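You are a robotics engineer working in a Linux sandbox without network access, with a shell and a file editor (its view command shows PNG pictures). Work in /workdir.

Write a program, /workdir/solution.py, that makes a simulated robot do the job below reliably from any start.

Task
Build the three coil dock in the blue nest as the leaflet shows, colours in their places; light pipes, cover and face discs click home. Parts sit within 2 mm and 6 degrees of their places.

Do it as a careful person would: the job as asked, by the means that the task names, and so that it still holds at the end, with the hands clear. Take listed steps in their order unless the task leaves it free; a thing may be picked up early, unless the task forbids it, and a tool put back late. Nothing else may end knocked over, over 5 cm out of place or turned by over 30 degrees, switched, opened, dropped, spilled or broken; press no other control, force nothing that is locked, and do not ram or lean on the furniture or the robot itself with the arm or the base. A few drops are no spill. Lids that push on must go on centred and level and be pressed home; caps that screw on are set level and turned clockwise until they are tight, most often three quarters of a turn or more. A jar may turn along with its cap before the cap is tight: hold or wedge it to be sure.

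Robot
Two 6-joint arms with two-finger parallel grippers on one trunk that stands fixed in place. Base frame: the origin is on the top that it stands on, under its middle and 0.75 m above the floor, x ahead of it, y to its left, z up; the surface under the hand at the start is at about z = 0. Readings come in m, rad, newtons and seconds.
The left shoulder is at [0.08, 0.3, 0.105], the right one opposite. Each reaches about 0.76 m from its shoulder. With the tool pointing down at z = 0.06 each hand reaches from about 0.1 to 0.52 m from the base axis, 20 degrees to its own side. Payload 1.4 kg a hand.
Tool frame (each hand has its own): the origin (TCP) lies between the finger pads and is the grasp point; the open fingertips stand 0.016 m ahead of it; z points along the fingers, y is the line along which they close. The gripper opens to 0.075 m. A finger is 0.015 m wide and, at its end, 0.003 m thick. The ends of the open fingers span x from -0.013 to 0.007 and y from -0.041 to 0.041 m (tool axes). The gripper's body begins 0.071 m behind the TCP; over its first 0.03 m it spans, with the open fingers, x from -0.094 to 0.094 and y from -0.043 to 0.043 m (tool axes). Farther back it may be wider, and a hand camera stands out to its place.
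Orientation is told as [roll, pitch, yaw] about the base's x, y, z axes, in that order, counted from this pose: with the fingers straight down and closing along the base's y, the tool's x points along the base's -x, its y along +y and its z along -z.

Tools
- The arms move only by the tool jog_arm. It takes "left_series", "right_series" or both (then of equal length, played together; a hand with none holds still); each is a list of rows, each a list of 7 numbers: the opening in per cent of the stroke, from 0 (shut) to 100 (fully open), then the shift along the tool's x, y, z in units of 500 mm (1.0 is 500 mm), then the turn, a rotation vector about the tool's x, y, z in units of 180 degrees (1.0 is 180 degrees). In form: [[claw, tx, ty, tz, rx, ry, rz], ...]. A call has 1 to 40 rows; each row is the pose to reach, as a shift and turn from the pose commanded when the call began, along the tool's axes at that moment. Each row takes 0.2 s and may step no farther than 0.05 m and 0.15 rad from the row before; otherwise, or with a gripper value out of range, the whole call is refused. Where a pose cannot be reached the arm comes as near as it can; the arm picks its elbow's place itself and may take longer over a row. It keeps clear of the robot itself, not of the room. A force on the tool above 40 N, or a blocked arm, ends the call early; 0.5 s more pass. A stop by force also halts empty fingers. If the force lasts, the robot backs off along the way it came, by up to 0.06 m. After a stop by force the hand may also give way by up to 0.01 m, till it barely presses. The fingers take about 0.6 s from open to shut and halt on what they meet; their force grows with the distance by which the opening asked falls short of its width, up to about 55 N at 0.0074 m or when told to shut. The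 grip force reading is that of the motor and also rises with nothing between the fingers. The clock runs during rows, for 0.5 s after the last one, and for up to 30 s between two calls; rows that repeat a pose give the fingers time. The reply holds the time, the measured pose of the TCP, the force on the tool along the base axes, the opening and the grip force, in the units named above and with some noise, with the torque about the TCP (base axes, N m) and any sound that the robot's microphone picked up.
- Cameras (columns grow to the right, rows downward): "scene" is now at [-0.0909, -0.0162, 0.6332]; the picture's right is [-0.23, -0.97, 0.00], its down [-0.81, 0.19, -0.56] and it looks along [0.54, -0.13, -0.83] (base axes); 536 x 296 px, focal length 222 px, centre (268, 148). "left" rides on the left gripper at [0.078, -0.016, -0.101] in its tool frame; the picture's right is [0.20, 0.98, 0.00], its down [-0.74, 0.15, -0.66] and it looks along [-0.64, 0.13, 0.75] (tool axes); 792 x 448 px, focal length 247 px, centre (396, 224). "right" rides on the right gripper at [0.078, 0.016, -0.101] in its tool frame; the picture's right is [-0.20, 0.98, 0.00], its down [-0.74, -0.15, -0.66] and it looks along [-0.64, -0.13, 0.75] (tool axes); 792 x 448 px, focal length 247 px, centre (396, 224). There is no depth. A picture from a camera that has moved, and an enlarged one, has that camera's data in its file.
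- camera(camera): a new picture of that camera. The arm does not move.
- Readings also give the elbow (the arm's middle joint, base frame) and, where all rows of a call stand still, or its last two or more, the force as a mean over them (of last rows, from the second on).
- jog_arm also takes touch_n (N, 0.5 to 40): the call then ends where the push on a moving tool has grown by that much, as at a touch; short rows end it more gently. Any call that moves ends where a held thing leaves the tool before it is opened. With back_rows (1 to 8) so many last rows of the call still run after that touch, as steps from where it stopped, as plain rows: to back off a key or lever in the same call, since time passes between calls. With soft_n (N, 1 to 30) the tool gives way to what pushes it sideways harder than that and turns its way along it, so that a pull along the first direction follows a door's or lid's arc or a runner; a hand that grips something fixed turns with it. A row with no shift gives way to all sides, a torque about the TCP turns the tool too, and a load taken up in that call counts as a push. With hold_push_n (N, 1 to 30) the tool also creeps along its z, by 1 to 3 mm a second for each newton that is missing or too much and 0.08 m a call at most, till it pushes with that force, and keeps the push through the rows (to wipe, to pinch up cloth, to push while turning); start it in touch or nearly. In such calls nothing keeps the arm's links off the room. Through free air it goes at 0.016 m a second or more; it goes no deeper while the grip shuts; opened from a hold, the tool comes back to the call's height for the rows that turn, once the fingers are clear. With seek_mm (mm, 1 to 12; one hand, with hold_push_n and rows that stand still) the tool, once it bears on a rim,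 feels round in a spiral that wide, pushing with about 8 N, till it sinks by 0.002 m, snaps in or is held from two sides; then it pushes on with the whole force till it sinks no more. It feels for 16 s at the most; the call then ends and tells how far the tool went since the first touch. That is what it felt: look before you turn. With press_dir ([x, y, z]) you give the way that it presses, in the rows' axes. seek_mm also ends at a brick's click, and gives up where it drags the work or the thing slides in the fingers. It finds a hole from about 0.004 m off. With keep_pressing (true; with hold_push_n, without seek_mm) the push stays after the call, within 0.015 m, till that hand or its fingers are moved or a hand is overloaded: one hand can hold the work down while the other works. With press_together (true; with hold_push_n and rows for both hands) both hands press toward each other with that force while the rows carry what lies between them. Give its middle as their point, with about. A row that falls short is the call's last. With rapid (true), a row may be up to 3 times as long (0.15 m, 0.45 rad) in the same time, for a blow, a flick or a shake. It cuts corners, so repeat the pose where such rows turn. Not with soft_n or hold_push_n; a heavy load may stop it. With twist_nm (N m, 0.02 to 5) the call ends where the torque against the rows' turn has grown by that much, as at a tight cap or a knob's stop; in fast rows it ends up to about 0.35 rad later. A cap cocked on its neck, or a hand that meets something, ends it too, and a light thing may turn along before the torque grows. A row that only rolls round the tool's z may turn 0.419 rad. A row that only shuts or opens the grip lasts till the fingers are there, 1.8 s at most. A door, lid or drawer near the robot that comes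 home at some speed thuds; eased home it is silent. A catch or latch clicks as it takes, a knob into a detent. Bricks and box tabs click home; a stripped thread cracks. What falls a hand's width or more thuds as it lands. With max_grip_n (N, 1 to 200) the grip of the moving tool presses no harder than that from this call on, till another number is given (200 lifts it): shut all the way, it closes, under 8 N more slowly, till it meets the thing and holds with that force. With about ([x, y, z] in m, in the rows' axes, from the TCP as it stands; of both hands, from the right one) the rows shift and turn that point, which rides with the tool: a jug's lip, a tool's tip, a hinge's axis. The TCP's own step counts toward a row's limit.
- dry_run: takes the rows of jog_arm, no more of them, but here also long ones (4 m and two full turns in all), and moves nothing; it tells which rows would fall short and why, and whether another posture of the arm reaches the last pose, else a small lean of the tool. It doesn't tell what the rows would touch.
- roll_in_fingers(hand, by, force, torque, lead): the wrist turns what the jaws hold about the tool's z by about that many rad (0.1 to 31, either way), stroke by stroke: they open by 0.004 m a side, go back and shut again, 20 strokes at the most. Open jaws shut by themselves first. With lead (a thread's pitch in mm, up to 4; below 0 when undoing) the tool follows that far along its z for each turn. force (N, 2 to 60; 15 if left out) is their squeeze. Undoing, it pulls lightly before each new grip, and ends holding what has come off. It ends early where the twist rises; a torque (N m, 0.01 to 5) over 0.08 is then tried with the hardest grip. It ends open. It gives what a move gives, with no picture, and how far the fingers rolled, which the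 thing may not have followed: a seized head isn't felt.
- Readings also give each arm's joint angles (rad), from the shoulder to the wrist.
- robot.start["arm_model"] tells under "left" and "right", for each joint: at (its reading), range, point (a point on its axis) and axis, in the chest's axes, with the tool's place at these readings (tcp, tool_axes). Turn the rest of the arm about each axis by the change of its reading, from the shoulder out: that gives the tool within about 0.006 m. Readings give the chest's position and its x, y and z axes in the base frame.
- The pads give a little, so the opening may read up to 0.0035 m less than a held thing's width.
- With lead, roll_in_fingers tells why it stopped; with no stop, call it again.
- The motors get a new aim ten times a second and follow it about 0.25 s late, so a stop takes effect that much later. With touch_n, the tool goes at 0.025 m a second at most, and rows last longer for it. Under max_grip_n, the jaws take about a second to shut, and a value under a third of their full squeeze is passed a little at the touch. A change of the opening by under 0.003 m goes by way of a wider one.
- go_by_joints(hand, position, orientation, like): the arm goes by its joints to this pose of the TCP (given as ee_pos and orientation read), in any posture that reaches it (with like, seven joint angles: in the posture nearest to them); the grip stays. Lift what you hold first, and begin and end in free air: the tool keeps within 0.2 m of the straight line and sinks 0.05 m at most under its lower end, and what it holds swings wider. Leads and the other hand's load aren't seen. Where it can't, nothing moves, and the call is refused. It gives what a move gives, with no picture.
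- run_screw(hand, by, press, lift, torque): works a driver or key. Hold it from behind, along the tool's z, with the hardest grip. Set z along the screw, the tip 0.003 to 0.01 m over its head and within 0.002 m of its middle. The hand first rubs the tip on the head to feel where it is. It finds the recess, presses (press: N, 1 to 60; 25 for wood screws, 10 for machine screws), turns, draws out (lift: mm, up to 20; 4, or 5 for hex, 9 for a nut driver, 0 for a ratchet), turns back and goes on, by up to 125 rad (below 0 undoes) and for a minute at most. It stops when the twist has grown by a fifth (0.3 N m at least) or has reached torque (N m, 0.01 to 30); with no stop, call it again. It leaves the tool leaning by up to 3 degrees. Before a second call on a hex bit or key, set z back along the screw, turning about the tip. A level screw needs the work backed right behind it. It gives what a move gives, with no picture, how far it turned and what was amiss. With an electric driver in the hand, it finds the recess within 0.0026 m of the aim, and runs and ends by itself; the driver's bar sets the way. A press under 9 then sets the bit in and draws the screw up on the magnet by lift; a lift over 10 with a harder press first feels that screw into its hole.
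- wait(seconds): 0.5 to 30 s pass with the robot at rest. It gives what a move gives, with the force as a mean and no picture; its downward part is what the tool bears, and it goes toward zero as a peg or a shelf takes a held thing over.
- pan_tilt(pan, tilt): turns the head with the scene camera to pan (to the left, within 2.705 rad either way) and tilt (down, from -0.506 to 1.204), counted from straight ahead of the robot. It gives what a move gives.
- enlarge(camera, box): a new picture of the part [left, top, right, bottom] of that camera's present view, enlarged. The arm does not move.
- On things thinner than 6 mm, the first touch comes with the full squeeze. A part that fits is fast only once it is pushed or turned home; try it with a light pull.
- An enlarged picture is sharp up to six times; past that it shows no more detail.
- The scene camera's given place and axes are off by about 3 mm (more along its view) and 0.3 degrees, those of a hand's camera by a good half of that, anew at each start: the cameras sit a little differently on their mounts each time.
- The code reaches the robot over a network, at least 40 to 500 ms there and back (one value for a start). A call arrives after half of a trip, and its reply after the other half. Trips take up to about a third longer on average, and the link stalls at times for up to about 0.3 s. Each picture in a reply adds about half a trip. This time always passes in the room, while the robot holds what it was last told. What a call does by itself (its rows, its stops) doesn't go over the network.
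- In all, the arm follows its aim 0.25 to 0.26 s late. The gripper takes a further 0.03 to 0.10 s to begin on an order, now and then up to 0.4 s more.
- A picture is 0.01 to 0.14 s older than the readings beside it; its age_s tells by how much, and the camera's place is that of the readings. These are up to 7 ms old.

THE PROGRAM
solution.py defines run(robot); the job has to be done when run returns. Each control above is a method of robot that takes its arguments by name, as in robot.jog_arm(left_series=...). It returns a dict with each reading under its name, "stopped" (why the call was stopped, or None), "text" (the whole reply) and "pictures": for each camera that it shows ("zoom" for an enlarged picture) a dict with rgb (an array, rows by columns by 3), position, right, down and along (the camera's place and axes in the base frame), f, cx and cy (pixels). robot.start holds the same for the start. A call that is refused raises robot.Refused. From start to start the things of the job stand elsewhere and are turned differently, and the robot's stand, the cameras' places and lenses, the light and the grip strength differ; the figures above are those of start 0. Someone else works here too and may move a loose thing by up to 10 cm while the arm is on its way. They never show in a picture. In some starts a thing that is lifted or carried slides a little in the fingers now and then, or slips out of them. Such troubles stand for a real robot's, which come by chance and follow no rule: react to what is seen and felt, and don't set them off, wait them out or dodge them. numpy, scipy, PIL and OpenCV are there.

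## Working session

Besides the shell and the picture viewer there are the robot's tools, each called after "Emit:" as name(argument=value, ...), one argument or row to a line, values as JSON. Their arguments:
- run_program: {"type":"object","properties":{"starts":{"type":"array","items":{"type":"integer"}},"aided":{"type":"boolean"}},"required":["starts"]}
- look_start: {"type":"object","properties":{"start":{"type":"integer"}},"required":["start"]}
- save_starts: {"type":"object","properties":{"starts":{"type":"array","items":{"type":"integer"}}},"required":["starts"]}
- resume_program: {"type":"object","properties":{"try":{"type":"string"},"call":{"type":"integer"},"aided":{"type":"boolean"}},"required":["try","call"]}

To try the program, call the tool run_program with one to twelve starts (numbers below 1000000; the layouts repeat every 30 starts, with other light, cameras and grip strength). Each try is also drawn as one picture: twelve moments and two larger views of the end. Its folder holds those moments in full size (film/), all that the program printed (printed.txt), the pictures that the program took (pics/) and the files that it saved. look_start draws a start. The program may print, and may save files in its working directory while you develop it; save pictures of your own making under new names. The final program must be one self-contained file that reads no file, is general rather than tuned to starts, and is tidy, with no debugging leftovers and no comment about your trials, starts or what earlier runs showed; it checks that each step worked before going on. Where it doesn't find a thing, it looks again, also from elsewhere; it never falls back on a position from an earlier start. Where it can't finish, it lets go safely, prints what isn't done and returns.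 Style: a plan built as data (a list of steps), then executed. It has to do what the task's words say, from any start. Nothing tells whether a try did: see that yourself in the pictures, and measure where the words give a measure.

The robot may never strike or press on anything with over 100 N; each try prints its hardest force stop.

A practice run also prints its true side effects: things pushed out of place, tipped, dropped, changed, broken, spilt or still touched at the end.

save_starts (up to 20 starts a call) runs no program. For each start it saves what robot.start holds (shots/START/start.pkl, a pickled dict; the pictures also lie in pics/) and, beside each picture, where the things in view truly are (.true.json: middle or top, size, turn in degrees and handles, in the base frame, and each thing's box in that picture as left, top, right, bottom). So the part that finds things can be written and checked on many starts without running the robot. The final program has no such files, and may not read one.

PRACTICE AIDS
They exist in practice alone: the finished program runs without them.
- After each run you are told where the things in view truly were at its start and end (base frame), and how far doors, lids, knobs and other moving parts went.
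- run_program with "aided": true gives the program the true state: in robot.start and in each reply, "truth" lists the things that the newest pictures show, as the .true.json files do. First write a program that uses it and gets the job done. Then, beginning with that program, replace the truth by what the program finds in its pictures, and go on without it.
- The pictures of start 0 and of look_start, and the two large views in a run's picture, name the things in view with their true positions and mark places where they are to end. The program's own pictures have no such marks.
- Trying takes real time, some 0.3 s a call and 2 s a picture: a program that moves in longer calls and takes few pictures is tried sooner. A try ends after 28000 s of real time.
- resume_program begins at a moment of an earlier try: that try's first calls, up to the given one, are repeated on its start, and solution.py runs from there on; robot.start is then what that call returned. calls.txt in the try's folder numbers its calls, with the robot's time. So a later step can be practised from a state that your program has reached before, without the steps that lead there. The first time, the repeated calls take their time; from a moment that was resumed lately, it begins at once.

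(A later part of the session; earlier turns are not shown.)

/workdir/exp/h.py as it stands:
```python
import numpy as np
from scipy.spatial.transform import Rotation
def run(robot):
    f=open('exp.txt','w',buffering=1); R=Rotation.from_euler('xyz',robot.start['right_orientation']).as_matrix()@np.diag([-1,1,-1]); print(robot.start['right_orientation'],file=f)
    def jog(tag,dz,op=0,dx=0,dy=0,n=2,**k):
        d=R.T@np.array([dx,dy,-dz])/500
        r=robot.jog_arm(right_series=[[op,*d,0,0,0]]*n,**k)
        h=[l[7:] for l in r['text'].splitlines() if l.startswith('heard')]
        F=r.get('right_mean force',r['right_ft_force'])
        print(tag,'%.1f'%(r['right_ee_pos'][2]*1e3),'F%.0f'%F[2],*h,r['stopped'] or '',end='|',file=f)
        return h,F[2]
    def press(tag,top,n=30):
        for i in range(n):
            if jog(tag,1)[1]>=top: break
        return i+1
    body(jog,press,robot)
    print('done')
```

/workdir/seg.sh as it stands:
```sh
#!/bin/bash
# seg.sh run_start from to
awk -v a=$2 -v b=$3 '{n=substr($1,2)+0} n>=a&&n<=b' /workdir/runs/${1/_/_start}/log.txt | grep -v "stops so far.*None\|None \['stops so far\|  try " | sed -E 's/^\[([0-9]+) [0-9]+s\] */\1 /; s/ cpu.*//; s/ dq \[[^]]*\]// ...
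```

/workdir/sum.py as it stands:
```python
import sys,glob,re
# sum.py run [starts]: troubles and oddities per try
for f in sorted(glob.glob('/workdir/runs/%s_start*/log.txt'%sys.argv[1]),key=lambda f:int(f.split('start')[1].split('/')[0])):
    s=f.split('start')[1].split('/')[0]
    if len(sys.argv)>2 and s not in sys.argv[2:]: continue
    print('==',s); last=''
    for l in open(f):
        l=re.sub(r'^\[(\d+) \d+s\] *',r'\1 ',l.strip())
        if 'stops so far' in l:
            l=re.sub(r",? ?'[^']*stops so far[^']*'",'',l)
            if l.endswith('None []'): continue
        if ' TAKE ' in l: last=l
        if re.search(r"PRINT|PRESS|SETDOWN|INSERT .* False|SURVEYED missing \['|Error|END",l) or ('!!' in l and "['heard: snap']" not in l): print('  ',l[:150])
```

View /workdir/view/a.png

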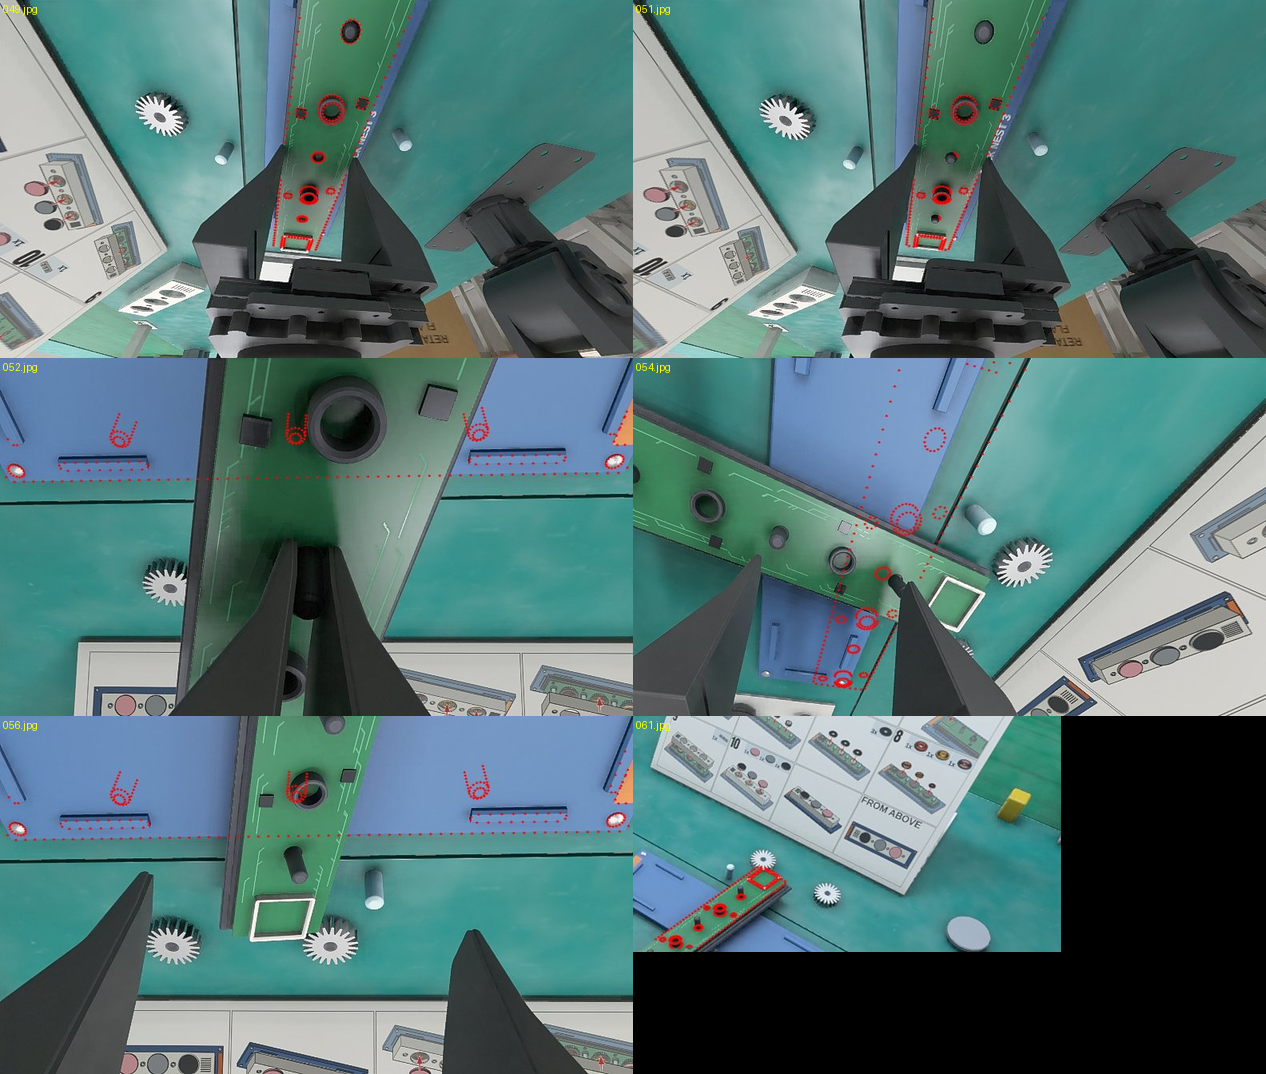

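```bash
cd /workdir && ./seg.sh 023_107 55 125 150
```

```text
55 move right n=2 at [ 302.7 -173. 50.9] err [0.8 1.1 1.7] F [-1. 0. -2.] w 7.3
56 see#34 right nest OK 0.88 n=105 r(-0.0 -0.1 -0.0) t(0.1 -0.1 0.1)
56 see#35 right floor HELD OK 0.88 n=202 r(0.0 0.0 -0.0) t(0.0 0.1 0.0)
57 move right n=2 at [ 302.3 -174.5 48.4] err [ 0.4 -0.4 -0.9] F [-1. -0. -0.] w 7.3
58 see#36 right nest OK 0.88 n=104 r(-0.0 -0.1 -0.1) t(0.2 -0.1 0.0)
58 see#37 right floor HELD OK 0.88 n=201 r(0.0 0.0 -0.0) t(0.0 0.1 0.0)
59 move right n=2 at [ 302.2 -172.9 49.6] err [0.3 1. 0.4] F [ 0. -1. -2.] w 7.3
60 see#38 right nest OK 0.88 n=113 r(0.0 0.0 0.1) t(-0.2 0.0 0.4)
60 see#39 right floor HELD OK 0.88 n=201 r(0.0 0.0 -0.0) t(0.0 0.1 0.0)
61 move right n=2 at [ 300.8 -174.2 48.5] err [-1.1 -0.3 -0.7] F [ 2. 0. -1.] w 7.3
62 move right n=6 at [ 301.2 -174.2 44.3] err [-0.7 -0.2 2.1] F [-0. 2. 8.] w 7.3
63 move right n=3 push 3 at [ 302.1 -174. 41.7] err [ 0.2 -0. -0.5] F [1. 2. 7.] w 7.3
64 see#40 right nest OK 0.89 n=113 r(-0.0 -0.1 0.0) t(0.1 -0.1 -0.4)
64 see#41 right floor HELD OK 0.88 n=203 r(-0.1 -0.0 -0.0) t(0.0 -0.1 0.1)
64 INSERT floor True clicks 0/0 r(0.2 0.2 0.0) t(-0.2 0.4 -0.2)
65 grip right 15.8 -> 16.0 N 0.1
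66 move right n=10 at [ 303.3 -173.5 74.6] err [0.9 0.3 0.2] F [ 0. 1. -1.] w 16.0
67 see#42 right nest OK 0.90 n=109 r(0.0 -0.0 -0.1) t(-0.1 0.1 0.2)
68 see#43 right floor OK 0.88 n=283 r(-0.6 0.0 -0.1) t(-0.0 0.1 -0.2)
68 CHECK floor r(-0.6 0.0 -0.1) t(0.0 0.1 -0.1)
68 TAKE board [0.335, 0.155, 0.013] tilt 0 to [0.3, -0.169, 0.022] left cost 2.4 pitch 22 yaw -90 -> -90
70 move right n=49 at [ 291.8 -257.3 536. ] err [-2.1 -0.6 0.8] F [-0. 2. 1.] w 16.0
72 move left n=50 at [ 261.4 -106.7 133.9] err [-0.6 0.4 0.5] F [-1. 2. -1.] w 75.2
73 see#44 left nest OK 0.88 n=804 r(-0.8 -0.4 -2.0) t(6.9 -5.1 -3.9)
74 move left n=36 at [335.6 163.1 61. ] err [0.2 0.3 0.7] F [ 0. -0. -0.] w 75.2
75 see#45 left board OK 0.86 n=311 r(-0.4 -0.8 0.1) t(-1.0 -1.6 0.5)
77 move left n=6 at [335. 163. 42.5] err [ 0.2 0.5 -1.8] F [ 0. -1. 0.] w 58.9
78 see#46 left board OK 0.84 n=313 r(-0.1 0.0 0.1) t(-0.4 -0.7 -0.1)
79 move left n=6 at [333.6 162.7 25.6] err [-1. 0.2 -0.9] F [-1. 1. 1.] w 58.9
80 see#47 left board OK 0.82 n=316 r(-0.1 0.1 -0.0) t(-0.2 -0.1 0.1)
81 move left n=2 at [335. 162.1 26.8] err [ 0.5 -0.5 0.2] F [-1. 0. 1.] w 58.9
82 grip left 0.0 -> 48.8 N 18.5
83 move left n=11 at [335.1 162.5 62.4] err [ 1.4 -0.3 0.9] F [-0. 0. -1.] w 48.8
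84 see#48 left board HELD OK 0.81 0.81 n=305 r(0.1 0.1 0.0) t(-0.6 -0.0 0.3)
86 move left n=43 at [ 298.6 -160.4 66.9] err [-1.8 1.7 -1.1] F [ 1. -3. 1.] w 48.8
87 see#49 left nest OK 0.90 n=28 r(0.1 -0.2 -0.3) t(0.6 0.1 0.3)
87 see#50 left board HELD OK 0.79 0.78 n=305 r(-0.0 0.0 0.0) t(0.0 -0.0 0.1)
88 move left n=5 at [ 300.9 -162.5 59.4] err [ 0.5 -0.6 1.5] F [ 0. -1. 1.] w 48.8
89 see#51 left nest OK 0.89 n=49 r(0.1 -0.4 -0.0) t(0.5 1.2 3.4)
89 see#52 left board HELD OK 0.78 0.78 n=305 r(-0.1 0.0 0.0) t(-0.1 -0.1 0.1)
90 move left n=2 at [ 300.7 -163. 58.1] err [ 0.3 -0.7 1.2] F [ 1. -1. 0.] w 48.8
91 see#53 left nest OK 0.90 n=48 r(0.0 -0.1 0.0) t(0.2 0.5 1.3)
91 see#54 left board HELD OK 0.78 0.78 n=305 r(-0.0 0.0 0.0) t(-0.1 -0.0 0.1)
92 move left n=7 at [ 300.9 -162.1 49.6] err [0.4 0.4 0.8] F [ 2. -4. 1.] w 48.8
93 see#55 left nest OK 0.86 n=60 r(-0.7 0.1 -0.0) t(-0.8 -0.5 -2.6)
93 see#56 left board HELD OK 0.80 0.80 n=304 r(-0.1 0.0 0.0) t(-0.0 -0.0 0.0)
93 INSERT board False clicks 0/0 r(0.3 -0.1 0.1) t(0.4 0.5 18.3)
94 move left n=3 at [ 301.8 -161.4 58.1] err [1.2 0.8 0.3] F [-1. 1. -1.] w 48.8
95 see#57 left nest OK 0.90 n=49 r(-0.1 -0.1 0.0) t(-0.0 0.1 0.9)
95 see#58 left board HELD OK 0.78 0.78 n=304 r(-0.0 0.0 0.0) t(-0.0 -0.0 0.0)
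96 move left n=2 at [ 299.9 -163.2 57.1] err [-0.7 -0.9 0.3] F [-2. 3. -0.] w 48.8
97 see#59 left nest OK 0.86 n=51 r(-0.0 -0.1 -0.0) t(0.0 0.1 0.4)
97 see#60 left board HELD OK 0.78 0.78 n=304 r(-0.0 0.0 0.0) t(-0.1 -0.0 0.1)
98 move left n=2 at [ 301. -162.1 56.6] err [ 0.3 0.3 -0.2] F [-1. 2. 0.] w 48.8
99 see#61 left nest OK 0.90 n=48 r(-0.0 -0.1 0.1) t(-0.1 0.5 0.6)
99 see#62 left board HELD OK 0.78 0.78 n=304 r(0.0 0.0 0.0) t(-0.0 -0.0 0.0)
100 move left n=7 at [ 301.1 -162.2 51.2] err [0.5 0.3 2.4] F [ 2. -2. 4.] w 48.8
101 see#63 left nest OK 0.69 n=75 r(-0.0 -0.0 0.0) t(0.4 -0.6 -0.4)
101 see#64 left board HELD OK 0.78 0.79 n=305 r(0.0 0.1 0.0) t(0.1 -0.0 -0.0)
101 INSERT board False clicks 0/0 r(-0.1 -0.2 0.2) t(-0.7 1.1 17.8)
102 move left n=4 at [ 300. -163.8 58. ] err [-0.6 -1.4 0.3] F [-3. 2. -1.] w 48.8
103 see#65 left nest OK 0.90 n=48 r(0.0 -0.1 -0.0) t(0.1 0.1 0.5)
103 see#66 left board HELD OK 0.78 0.78 n=305 r(-0.0 0.1 0.0) t(0.1 0.0 -0.0)
104 move left n=2 at [ 300.3 -161.2 55.3] err [-0.3 1.2 -1.5] F [ 1. -2. 0.] w 48.8
105 see#67 left nest OK 0.89 n=47 r(0.0 -0.1 -0.0) t(0.1 0.2 0.8)
105 see#68 left board HELD OK 0.77 0.77 n=305 r(-0.0 0.1 -0.0) t(0.1 0.0 -0.0)
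106 move left n=2 at [ 299.9 -163.3 57.4] err [-0.7 -0.9 0.7] F [-0. 0. -2.] w 48.8
107 see#69 left nest OK 0.90 n=50 r(-0.0 -0.0 0.0) t(0.1 -0.1 0.6)
107 see#70 left board HELD OK 0.78 0.79 n=305 r(-0.0 0.1 0.0) t(0.1 0.0 -0.0)
108 move left n=2 at [ 300.9 -162.2 57.1] err [0.2 0.2 0.4] F [-1. 1. -1.] w 48.8
109 see#71 left nest OK 0.90 n=49 r(-0.0 -0.0 0.1) t(-0.2 0.4 0.3)
109 see#72 left board HELD OK 0.78 0.79 n=305 r(-0.0 0.1 0.0) t(0.1 0.0 -0.0)
110 move left n=7 at [ 300.7 -163.2 50.7] err [ 0. -0.9 2. ] F [-0. 0. 0.] w 48.8
111 see#73 left nest OK 0.60 n=123 r(-0.1 0.1 -0.1) t(-0.2 -0.3 -0.3)
111 see#74 left board HELD OK 0.78 0.80 n=290 r(-0.0 0.1 0.0) t(-0.1 -0.0 0.0)
111 INSERT board False clicks 0/0 r(0.0 -0.2 0.2) t(1.0 0.3 17.3)
112 move left n=4 at [ 300.9 -162.7 58.2] err [0.2 0. 0.5] F [-1. 3. -1.] w 48.8
113 see#75 left nest OK 0.90 n=49 r(-0.0 -0.0 0.0) t(-0.1 0.3 0.4)
113 see#76 left board HELD OK 0.78 0.79 n=305 r(-0.0 0.1 0.0) t(0.1 0.0 -0.0)
114 move left n=8 at [ 300.1 -161.3 50.3] err [-0.6 1.4 1.6] F [ 1. -2. 5.] w 48.8
115 see#77 left nest OK 0.82 n=87 r(-0.5 0.0 0.1) t(-0.0 -0.3 -2.5)
115 see#78 left board HELD OK 0.80 0.80 n=304 r(-0.0 0.1 0.0) t(0.1 -0.0 -0.1)
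115 INSERT board False clicks 0/0 r(0.4 0.1 0.0) t(-1.3 -0.6 18.9)
115 PRINT Trouble: the board does not go in.
116 grip left 0.0 -> 48.8 N 18.6
117 move left n=10 at [ 300.5 -162.1 85.2] err [ 0.4 -0.5 2.5] F [-1. 2. -1.] w 48.8
117 SETDOWN
119 move left n=69 at [197.2 273.3 30.9] err [ 0.8 -0.9 -0.7] F [ 1. -1. -0.] w 48.8
120 see#79 left board HELD OK 0.79 0.79 n=305 r(0.0 0.1 -0.0) t(0.1 0.1 -0.0)
121 move left n=11 push 4 at [192.7 274.6 14.3] err [-3.8 0.5 2.7] F [-2. -4. 30.] w 48.8
122 grip left 57.0 -> 57.6 N 0.1
123 move left n=10 at [198. 272.1 47.9] err [ 0.3 -0.3 0.9] F [-0. -0. -0.] w 57.6
124 move left n=33 at [152.6 155.6 120.5] err [ 0.4 -0.8 -0.6] F [-2. 1. -2.] w 57.6
125 see#80 left board OK 0.84 0.85 n=406 r(-4.3 -0.7 -0.5) t(-0.7 -6.3 1.2)
125 PRINT Trouble: no board is found that an arm can bring.
```

```bash
cd /workdir && ./seg.sh 023_111 95 125 200; ./seg.sh 023_129 172 206 130 | grep -v " move"
```

```text
95 move left n=3 at [300.7 37.9 65.7] err [0.1 0.5 0.1] F [ 1. -1. 0.] w 56.8
95 TAKE fan [0.16, -0.267, 0.0] tilt 0 to [0.2, 0.04, 0.0] left cost 5.2 pitch 35 yaw -120 -> -60
96 move left n=29 at [ 168. -246.9 45.4] err [-3.6 0.3 -0.8] F [ 1. -3. 1.] w 56.8
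97 see#58 left fan OK 0.94 n=106 r(-0.6 1.8 1.0) t(-4.3 -0.1 8.5)
98 move left n=5 at [ 167. -254.7 34.3] err [0.6 0.9 1.9] F [-1. 3. -1.] w 35.9
99 see#59 left fan OK 0.94 n=106 r(0.2 0.7 0.1) t(-0.2 0.6 0.1)
100 !! jog_arm None ['left hand out of reach, approached as far as the arm can: row 2 (row 2: the arm would meet the other arm; short by 0.005 m and 0.0 rad)']
100 move left n=5 at [ 167.1 -254.7 32.8] err [3.8 6.5 9.8] F [-1. 4. -0.] w 35.9
101 see#60 left fan OK 0.93 n=106 r(0.1 0.6 0.1) t(-0.4 0.3 -0.2)
102 !! jog_arm None ['left hand out of reach, approached as far as the arm can: row 1 (row 1: the arm would meet the other arm; short by 0.007 m and 0.0 rad)']
102 move left n=4 at [ 167.4 -254.6 33.2] err [ 4.1 6.5 10.1] F [-1. 3. -0.] w 35.9
103 !! jog_arm None ['left hand out of reach, approached as far as the arm can: row 1 (row 1: the arm would meet the other arm; short by 0.007 m and 0.0 rad)']
103 move left n=4 at [ 167.4 -254.6 33.2] err [ 4.1 6.5 10.1] F [-0. 2. -0.] w 35.9
104 !! jog_arm None ['left hand out of reach, approached as far as the arm can: row 1 (row 1: the arm would meet the other arm; short by 0.006 m and 0.0 rad)']
104 move left n=4 at [ 167.4 -254.8 33.2] err [ 4.1 6.4 10.1] F [-1. 2. 1.] w 35.9
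104 PRINT Trouble: the fingers do not get down beside the fan.
105 move left n=10 at [ 176.2 -238.8 53.9] err [ 0.2 1. -3.9] F [ 1. -3. -0.] w 35.9
105 TAKE fan [0.16, -0.267, 0.0] tilt 0 to [0.2, 0.04, 0.0] left cost 6.1 pitch 35 yaw -119 -> -60
107 move left n=9 at [ 169.6 -245.8 44.2] err [-1.7 0.9 -2.1] F [ 1. -4. 1.] w 55.7
108 see#61 left fan OK 0.93 n=106 r(-0.5 1.0 0.5) t(-0.9 -1.3 2.3)
109 move left n=6 at [ 166.9 -254.9 36.6] err [0.4 0.4 4.2] F [-2. 4. -0.] w 36.1
110 see#62 left fan OK 0.94 n=106 r(0.2 0.4 -0.1) t(-0.7 1.5 -0.3)
111 !! jog_arm None ['left hand out of reach, approached as far as the arm can: row 2 (row 2: the arm would meet the other arm; short by 0.004 m and 0.0 rad)']
111 move left n=6 at [ 167.9 -254.8 35.4] err [ 4.5 6.1 12.3] F [-0. 2. 0.] w 36.1
112 see#63 left fan OK 0.94 n=106 r(-0.1 0.4 0.2) t(-0.1 -0.1 -0.1)
113 !! jog_arm None ['left hand out of reach, approached as far as the arm can: row 1 (row 1: the arm would meet the other arm; short by 0.007 m and 0.0 rad)']
113 move left n=4 at [ 167.7 -254.8 35.4] err [ 4.4 6. 12.4] F [-0. 4. 1.] w 36.1
114 !! jog_arm None ['left hand out of reach, approached as far as the arm can: row 1 (row 1: the arm would meet the other arm; short by 0.007 m and 0.0 rad)']
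114 move left n=4 at [ 167.7 -254.8 35.4] err [ 4.4 6. 12.4] F [-1. 2. 0.] w 36.1
115 !! jog_arm None ['left hand out of reach, approached as far as the arm can: row 1 (row 1: the arm would meet the other arm; short by 0.007 m and 0.0 rad)']
115 move left n=4 at [ 167.7 -254.9 35.4] err [ 4.3 6. 12.4] F [-1. 2. -0.] w 36.1
115 PRINT Trouble: the fingers do not get down beside the fan.
116 move left n=10 at [ 176.9 -239.6 57. ] err [ 0.9 -0. -2.9] F [ 1. -3. 0.] w 36.1
116 TAKE fan [0.16, -0.267, 0.0] tilt 0 to [0.2, 0.04, 0.0] left cost 7.1 pitch 35 yaw -119 -> -60
118 move left n=9 at [ 170.3 -246.4 46. ] err [-1.1 0. -0.2] F [ 1. -2. 0.] w 56.2
119 see#64 left fan OK 0.93 n=106 r(-0.4 0.8 0.3) t(-0.8 -0.8 2.2)
120 !! jog_arm None ['left hand out of reach, approached as far as the arm can: row 6 (row 6: the arm would meet the other arm; short by 0.003 m and 0.0 rad)']
120 move left n=6 at [ 167.5 -255.1 36. ] err [ 1. -0.1 3.6] F [-0. 0. 0.] w 38.0
121 see#65 left fan OK 0.93 n=106 r(0.1 0.4 -0.0) t(-0.4 0.9 -0.3)
122 !! jog_arm None ['left hand out of reach, approached as far as the arm can: row 1 (row 1: the arm would meet the other arm; short by 0.004 m and 0.0 rad)']
122 move left n=6 at [ 168.3 -255.2 35.5] err [ 4.9 5.6 12.5] F [-1. 1. 1.] w 35.5
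123 see#66 left fan OK 0.93 n=106 r(0.0 0.3 0.0) t(-0.0 0.1 0.1)
124 !! jog_arm None ['left hand out of reach, approached as far as the arm can: row 1 (row 1: the arm would meet the other arm; short by 0.007 m and 0.0 rad)']
124 move left n=4 at [ 168.4 -255.1 35.4] err [ 5. 5.6 12.4] F [0. 1. 0.] w 35.5
125 !! jog_arm None ['left hand out of reach, approached as far as the arm can: row 1 (row 1: the arm would meet the other arm; short by 0.007 m and 0.0 rad)']
125 move left n=4 at [ 168.3 -255.1 35.4] err [ 4.9 5.6 12.4] F [-1. 1. -0.] w 35.5
173 see#84 left light pipe HELD OK 0.90 n=43 r(-0.3 0.4 0.0) t(-0.0 0.5 -0.7)
175 see#85 left nest OK 0.90 n=734 r(-0.2 -0.1 0.2) t(0.5 -1.0 -0.6)
175 see#86 left light pipe HELD OK 0.93 n=43 r(0.1 -0.1 0.0) t(0.0 0.2 -0.3)
177 see#87 left nest OK 0.90 n=700 r(-0.1 -0.0 0.0) t(-0.0 -0.1 -0.0)
177 see#88 left light pipe HELD OK 0.94 n=43 r(-0.1 0.1 0.0) t(0.0 0.2 -0.3)
179 see#89 left nest OK 0.90 n=699 r(-0.0 0.0 -0.1) t(0.1 -0.0 0.3)
179 see#90 left light pipe HELD OK 0.94 n=43 r(-0.0 0.1 0.0) t(-0.0 0.2 -0.2)
181 see#91 left nest OK 0.90 n=699 r(0.0 -0.0 0.1) t(-0.1 0.1 0.4)
181 see#92 left light pipe HELD OK 0.94 n=43 r(0.1 0.1 0.0) t(-0.0 0.1 -0.1)
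183 !! jog_arm None ['heard: snap']
183 INSERT light pipe True clicks 2/2 r(-0.2 -0.0 -0.0) t(0.0 -0.1 -0.9)
184 grip left 18.0 -> 17.5 N 0.1
186 see#93 left nest OK 0.89 n=737 r(-0.1 -0.0 0.1) t(-0.6 -0.6 0.2)
187 see#94 left light pipe OK 0.93 n=78 r(0.1 -0.3 -0.0) t(-0.2 -0.6 1.3)
187 CHECK light pipe r(0.1 -0.1 0.0) t(-0.0 -0.0 0.2)
189 see#95 left light pipe OK 0.81 0.81 n=105 r(1.1 0.5 0.0) t(-1.0 0.0 0.4)
189 PRINT Trouble: no light pipe is found that an arm can bring.
192 see#96 left light pipe OK 0.79 0.80 n=105 r(1.0 0.3 -0.0) t(0.0 -0.1 0.2)
192 PRINT Trouble: no light pipe is found that an arm can bring.
195 see#97 left light pipe OK 0.79 0.79 n=105 r(0.8 0.3 0.0) t(-0.3 -0.6 0.3)
195 PRINT Trouble: no light pipe is found that an arm can bring.
198 see#98 left light pipe OK 0.82 0.82 n=105 r(0.8 0.3 0.0) t(-0.4 -0.3 0.6)
198 PRINT Trouble: no light pipe is found that an arm can bring.
201 see#99 left light pipe OK 0.82 0.82 n=105 r(0.7 0.2 -0.0) t(0.1 -0.3 0.5)
201 PRINT Trouble: no light pipe is found that an arm can bring.
204 see#100 left light pipe OK 0.81 0.81 n=105 r(0.7 0.3 0.0) t(-0.5 -0.1 0.5)
204 PRINT Trouble: no light pipe is found that an arm can bring.
204 PRINT Stopped: gave up after 6 attempts.
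206 PRINT Not fitted: light pipe, heat sink, heat sink, heat sink, ferrite, ferrite, ferrite, blue coil, yellow coil, red coil, co
206 END
```

```bash
cd /workdir && python sum.py 023 104 106 124 130 116 | cut -c1-150; for s in 104 106; do n=$(grep -m1 "did not close" runs/023_start$s/log.txt | sed -E 's/^\[([0-9]+).*/\1/'); ./seg.sh 023_$s $((n-12)) $((n+25)) 150; done
```

```text
== 104
   442 SETDOWN
   497 SETDOWN
   556 PRINT Trouble: the fingers did not close on the pink face disc.
   568 PRINT Trouble: the fingers did not close on the pink face disc.
   601 PRINT The dock is built.
   601 END cpu 103
== 106
   458 SETDOWN
   512 !! jog_arm stopped in row 1 (right hand): the held thing left the tool; the commanded pose is now the measured one ['stopped in row 1 (right ha
   513 PRINT Trouble: the fingers did not close on the black face disc.
   524 SETDOWN
   616 PRESS pink face disc 76 0
   624 PRINT The dock is built.
   624 END cpu 113
== 116
   132 PRINT Trouble: the light pipe is not where it was seen.
   249 SETDOWN
   299 SETDOWN
   499 PRINT Trouble: no cover is found that an arm can bring.
   501 PRINT Trouble: no cover is found that an arm can bring.
   503 PRINT Trouble: no cover is found that an arm can bring.
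   505 PRINT Trouble: no cover is found that an arm can bring.
   507 PRINT Trouble: no cover is found that an arm can bring.
   509 PRINT Trouble: no cover is found that an arm can bring.
   509 PRINT Stopped: gave up after 6 attempts.
   511 PRINT Not fitted: cover, black face disc, grey face disc, pink face disc.
   511 END cpu 104
== 124
   95 SETDOWN
   122 INSERT fan False clicks 0/0 r(0.0 -0.1 0.2) t(-0.3 1.8 2.4)
   131 INSERT fan False clicks 0/0 r(0.6 0.6 0.0) t(-0.5 2.8 2.8)
   138 INSERT fan False clicks 0/0 r(0.2 0.2 -0.1) t(-0.9 1.6 3.8)
   145 INSERT fan False clicks 0/0 r(0.3 0.2 0.1) t(-0.2 1.1 4.8)
   145 PRINT Trouble: the fan does not go in.
   147 SETDOWN
   530 SETDOWN
   558 !! jog_arm None ['heard: pop']
   561 PRESS black face disc -72 0
   599 SETDOWN
   638 PRINT The dock is built.
   638 END cpu 101
== 130
   115 SETDOWN
   368 PRINT Trouble: the ferrite is not where it was seen.
   637 PRINT The dock is built.
   637 END cpu 112
544 see#308 right grey face disc OK 0.90 n=110 r(0.0 -0.1 0.0) t(0.0 -0.1 0.3)
544 CHECK grey face disc r(0.0 -0.1 0.0) t(0.1 -0.1 0.2)
544 TAKE pink face disc [0.583, -0.433, 0.0] tilt 0 to [0.309, -0.243, 0.041] right cost 2.8 pitch -15 yaw -134 -> 91
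546 move right n=77 at [ 582.9 -434.6 53.6] err [-0.6 -1.8 1.9] F [-3. 2. -0.] w 75.1
547 see#309 right pink face disc OK 0.92 n=128 r(-0.0 0.0 0.1) t(1.3 0.7 0.2)
548 move right n=7 at [ 584.4 -432.1 37.2] err [0.4 0.7 2.5] F [ 3. -2. 1.] w 62.2
549 see#310 right pink face disc OK 0.91 n=129 r(0.0 0.0 -0.1) t(-0.3 -0.5 0.7)
550 move right n=5 at [ 583.3 -432.9 25.6] err [-0.7 0. 1.5] F [ 1. -0. 0.] w 62.2
551 see#311 right pink face disc OK 0.91 n=129 r(0.1 0.2 0.0) t(-0.6 0.4 -0.4)
552 move right n=2 at [ 584.1 -432.2 26.3] err [0.2 0.7 2.1] F [ 1. -0. 0.] w 62.2
553 move right n=2 at [ 584.8 -433.5 27.1] err [ 0.9 -0.6 2.9] F [-2. 2. -1.] w 62.2
554 move right n=2 at [ 583.7 -432. 24.7] err [-0.1 0.9 0.5] F [-0. 1. 0.] w 62.2
555 grip right 0.0 -> 0.2 N 0.1
556 grip right 62.0 -> 61.8 N 0.1
556 PRINT Trouble: the fingers did not close on the pink face disc.
557 move right n=10 at [ 585. -430.5 57.1] err [-0.4 0.8 -0.3] F [-0. -0. -1.] w 61.8
557 TAKE pink face disc [0.584, -0.433, 0.0] tilt 0 to [0.309, -0.243, 0.041] right cost 3.9 pitch -15 yaw -134 -> 91
558 move right n=8 at [ 582.4 -433.4 53. ] err [-1.4 -0.5 1.3] F [ 0. -1. 0.] w 74.8
559 see#312 right pink face disc OK 0.93 n=128 r(0.1 0.2 0.1) t(-1.9 4.8 0.5)
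560 move right n=7 at [ 581.9 -428. 36.5] err [0. 0.9 1.6] F [ 1. -0. 0.] w 61.7
561 see#313 right pink face disc OK 0.89 n=129 r(0.1 0.0 0.1) t(-0.2 1.0 -0.2)
562 move right n=5 at [ 582.1 -427.1 25.4] err [0.4 1.5 1. ] F [ 1. -0. 0.] w 61.7
563 see#314 right pink face disc OK 0.91 n=129 r(0.1 -0.1 0.0) t(-0.3 0.1 0.0)
564 move right n=2 at [ 581.9 -429.1 26.4] err [ 0.4 -0.5 2. ] F [-1. 0. -0.] w 61.7
565 move right n=2 at [ 582.1 -426.5 25.4] err [0.6 2.1 1. ] F [ 4. -2. 0.] w 61.7
566 move right n=2 at [ 581.5 -429. 25.1] err [-0. -0.4 0.7] F [-1. -0. -1.] w 61.7
567 grip right 0.0 -> 0.0 N 0.5
568 grip right 62.0 -> 61.4 N 0.1
568 PRINT Trouble: the fingers did not close on the pink face disc.
569 move right n=10 at [ 583.2 -429.5 55.6] err [ 0.5 0.1 -0.6] F [ 1. -2. 1.] w 61.4
569 TAKE pink face disc [0.581, -0.429, 0.0] tilt 0 to [0.309, -0.243, 0.041] right cost 5.1 pitch -22 yaw -134 -> -89
570 move right n=16 at [ 580.6 -429.6 54.6] err [-0.5 -0.5 2.2] F [0. 0. 0.] w 74.9
571 see#315 right pink face disc OK 0.92 n=118 r(0.0 0.1 0.0) t(-1.8 2.3 -0.0)
572 move right n=7 at [ 581.5 -425.7 39. ] err [2.1 1.4 3.4] F [-3. 1. 0.] w 63.0
573 see#316 right pink face disc OK 0.91 n=125 r(-0.0 0.0 0.0) t(-0.1 0.1 -0.6)
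574 move right n=6 at [ 578.1 -425.9 24. ] err [-1.3 1.2 -0.9] F [ 1. -1. 1.] w 61.5
575 see#317 right pink face disc OK 0.90 n=118 r(-0.0 0.0 0.0) t(-0.2 0.4 0.2)
576 move right n=2 at [ 579.5 -427. 26.8] err [ 0.2 -0. 1.9] F [-1. 0. -1.] w 61.5
577 move right n=2 at [ 578.7 -426.5 25.7] err [-0.6 0.4 0.7] F [ 1. -1. 1.] w 61.5
578 grip right 0.0 -> 50.9 N 16.0
579 move right n=9 at [ 578.9 -427.4 53.3] err [ 0.4 -0.1 1. ] F [-0. -0. 0.] w 50.9
580 see#318 right pink face disc HELD OK 0.88 n=107 r(0.1 0.2 -0.0) t(-0.6 -0.5 0.3)
501 see#283 left nest OK 0.90 n=513 r(-0.1 -0.0 -0.0) t(0.2 -0.8 -0.2)
502 see#284 left cover OK 0.97 n=272 r(-0.3 0.1 -0.2) t(0.2 0.0 1.2)
502 CHECK cover r(-0.3 0.1 -0.2) t(0.0 -0.1 0.7)
502 TAKE black face disc [0.445, -0.39, -0.0] tilt 0 to [0.4, -0.04, 0.0] right cost 0.6 pitch -0 yaw 60 -> 135
503 move left n=31 at [291.8 257.4 535.7] err [-2.1 0.7 0.5] F [-0. 0. 0.] w 66.5
505 move right n=53 at [ 444.7 -393.5 50. ] err [ 1.2 -0.7 0.5] F [-0. 0. 1.] w 75.0
506 see#285 right black face disc OK 0.74 0.70 n=132 r(-0.3 -0.2 -0.4) t(3.1 -6.1 -3.1)
507 move right n=7 at [ 446. -395.2 31.5] err [ 1.3 -0.7 -0.3] F [-2. 0. -0.] w 61.9
508 see#286 right black face disc OK 0.71 n=132 r(-0.3 0.4 -0.1) t(0.3 -1.2 -0.6)
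509 move right n=4 at [ 445.9 -393.7 22.4] err [1. 0.9 1.2] F [0. 0. 2.] w 61.9
510 see#287 right black face disc OK 0.71 n=132 r(-0.1 0.2 0.0) t(0.3 0.2 0.1)
511 move right n=2 at [ 443.9 -395. 20.4] err [-1.2 -0.4 -0.8] F [-1. 1. 1.] w 61.9
512 !! jog_arm stopped in row 1 (right hand): the held thing left the tool; the commanded pose is now the measured one ['stopped in row 1 (right hand)
512 grip right 0.0 -> 36.5 N 0.0
513 grip right 62.0 -> 62.4 N 0.0
513 PRINT Trouble: the fingers did not close on the black face disc.
514 move right n=10 at [ 444.6 -395.2 50.5] err [ 2.6 -1.2 -0.7] F [ 0. -1. -0.] w 62.4
514 TAKE black face disc [0.446, -0.392, -0.001] tilt 0 to [0.4, -0.04, 0.0] right cost 0.6 pitch -0 yaw 30 -> 135
516 move right n=13 at [ 445.6 -395.5 48.2] err [ 1.6 -1.8 -0.5] F [0. 0. 0.] w 74.9
517 see#288 right black face disc OK 0.72 0.68 n=132 r(-0.3 0.3 -0.0) t(2.0 -4.3 -1.4)
518 move right n=6 at [ 446.5 -398.8 31.5] err [ 0.3 -1.4 0.2] F [0. 1. 1.] w 62.2
519 see#289 right black face disc OK 0.69 n=133 r(-0.0 -0.3 -0.1) t(0.2 -0.7 -0.6)
520 move right n=5 at [ 446.5 -396.2 19.7] err [ 0.2 1.4 -0.8] F [-1. -0. 0.] w 62.2
521 see#290 right black face disc OK 0.73 n=132 r(-0.1 -0.3 0.1) t(0.2 0.7 -0.9)
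522 grip right 0.0 -> 51.1 N 16.0
523 move right n=9 at [ 449.2 -397.6 47.4] err [ 1.6 -0.4 0.4] F [ 2. 0. -1.] w 51.1
524 see#291 right black face disc HELD OK 0.84 0.84 n=117 r(-0.1 1.2 0.0) t(2.5 1.5 -1.7)
524 SETDOWN
525 move right n=35 at [401.5 -41.9 39.9] err [-0.6 0.5 -1.8] F [-2. -2. -1.] w 51.1
526 see#292 right black face disc HELD OK 0.89 n=117 r(0.1 -0.0 0.0) t(0.7 0.3 -1.1)
527 move right n=10 push 4 at [401.2 -42.6 19. ] err [-0.8 -0.3 -3.1] F [-1. -0. 2.] w 51.1
528 grip right 60.0 -> 59.7 N 0.1
529 move right n=8 at [401.7 -42.3 40.7] err [1.1 0.5 1.2] F [ 1. 1. -0.] w 59.7
529 TAKE black face disc [0.398, -0.04, -0.003] tilt 1 to [0.291, 0.203, 0.041] left cost 2.0 pitch -0 yaw -150 -> -90
531 move right n=61 at [ 292.3 -257.9 536.1] err [-1.6 -1.3 0.9] F [ 1. -0. -1.] w 59.7
533 move left n=71 at [394.2 -45. 45.7] err [-6.5 -6.7 -0.7] F [ 2. -3. -0.] w 75.0
534 see#293 left black face disc OK 0.89 n=131 r(-0.1 0.1 -0.3) t(-3.1 1.0 2.8)
535 move left n=6 at [396.7 -44.3 30. ] err [-4.1 -4.5 -0.5] F [ 1. -1. -1.] w 62.5
536 see#294 left black face disc OK 0.88 n=131 r(-0.0 -0.1 -0.0) t(-0.0 -0.0 0.2)
537 move left n=5 at [398.6 -42.6 20.4] err [-2.3 -2.8 0.4] F [ 0. -1. 0.] w 62.5
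538 see#295 left black face disc OK 0.89 n=131 r(0.0 0.0 0.0) t(0.2 -0.0 -0.1)
```

```bash
cd /workdir && wc -l src/*.py && cat build.sh
```

```text
   109 src/00_head.py
   182 src/10_shape.py
   183 src/20_fit.py
   108 src/22_chart.py
   172 src/25_parts.py
   137 src/27_plan.py
    59 src/30_arm.py
    72 src/40_belief.py
   250 src/50_robot.py
   257 src/60_room.py
   274 src/70_scene.py
   374 src/80_work.py
  2177 total
#!/bin/bash
# build.sh [hook ...]  -> solution.py
cd /workdir; cat src/*.py > solution.py; for h in "$@"; do cat hooks/$h.py >> solution.py; done; python -m py_compile solution.py && wc -l solution.py
```

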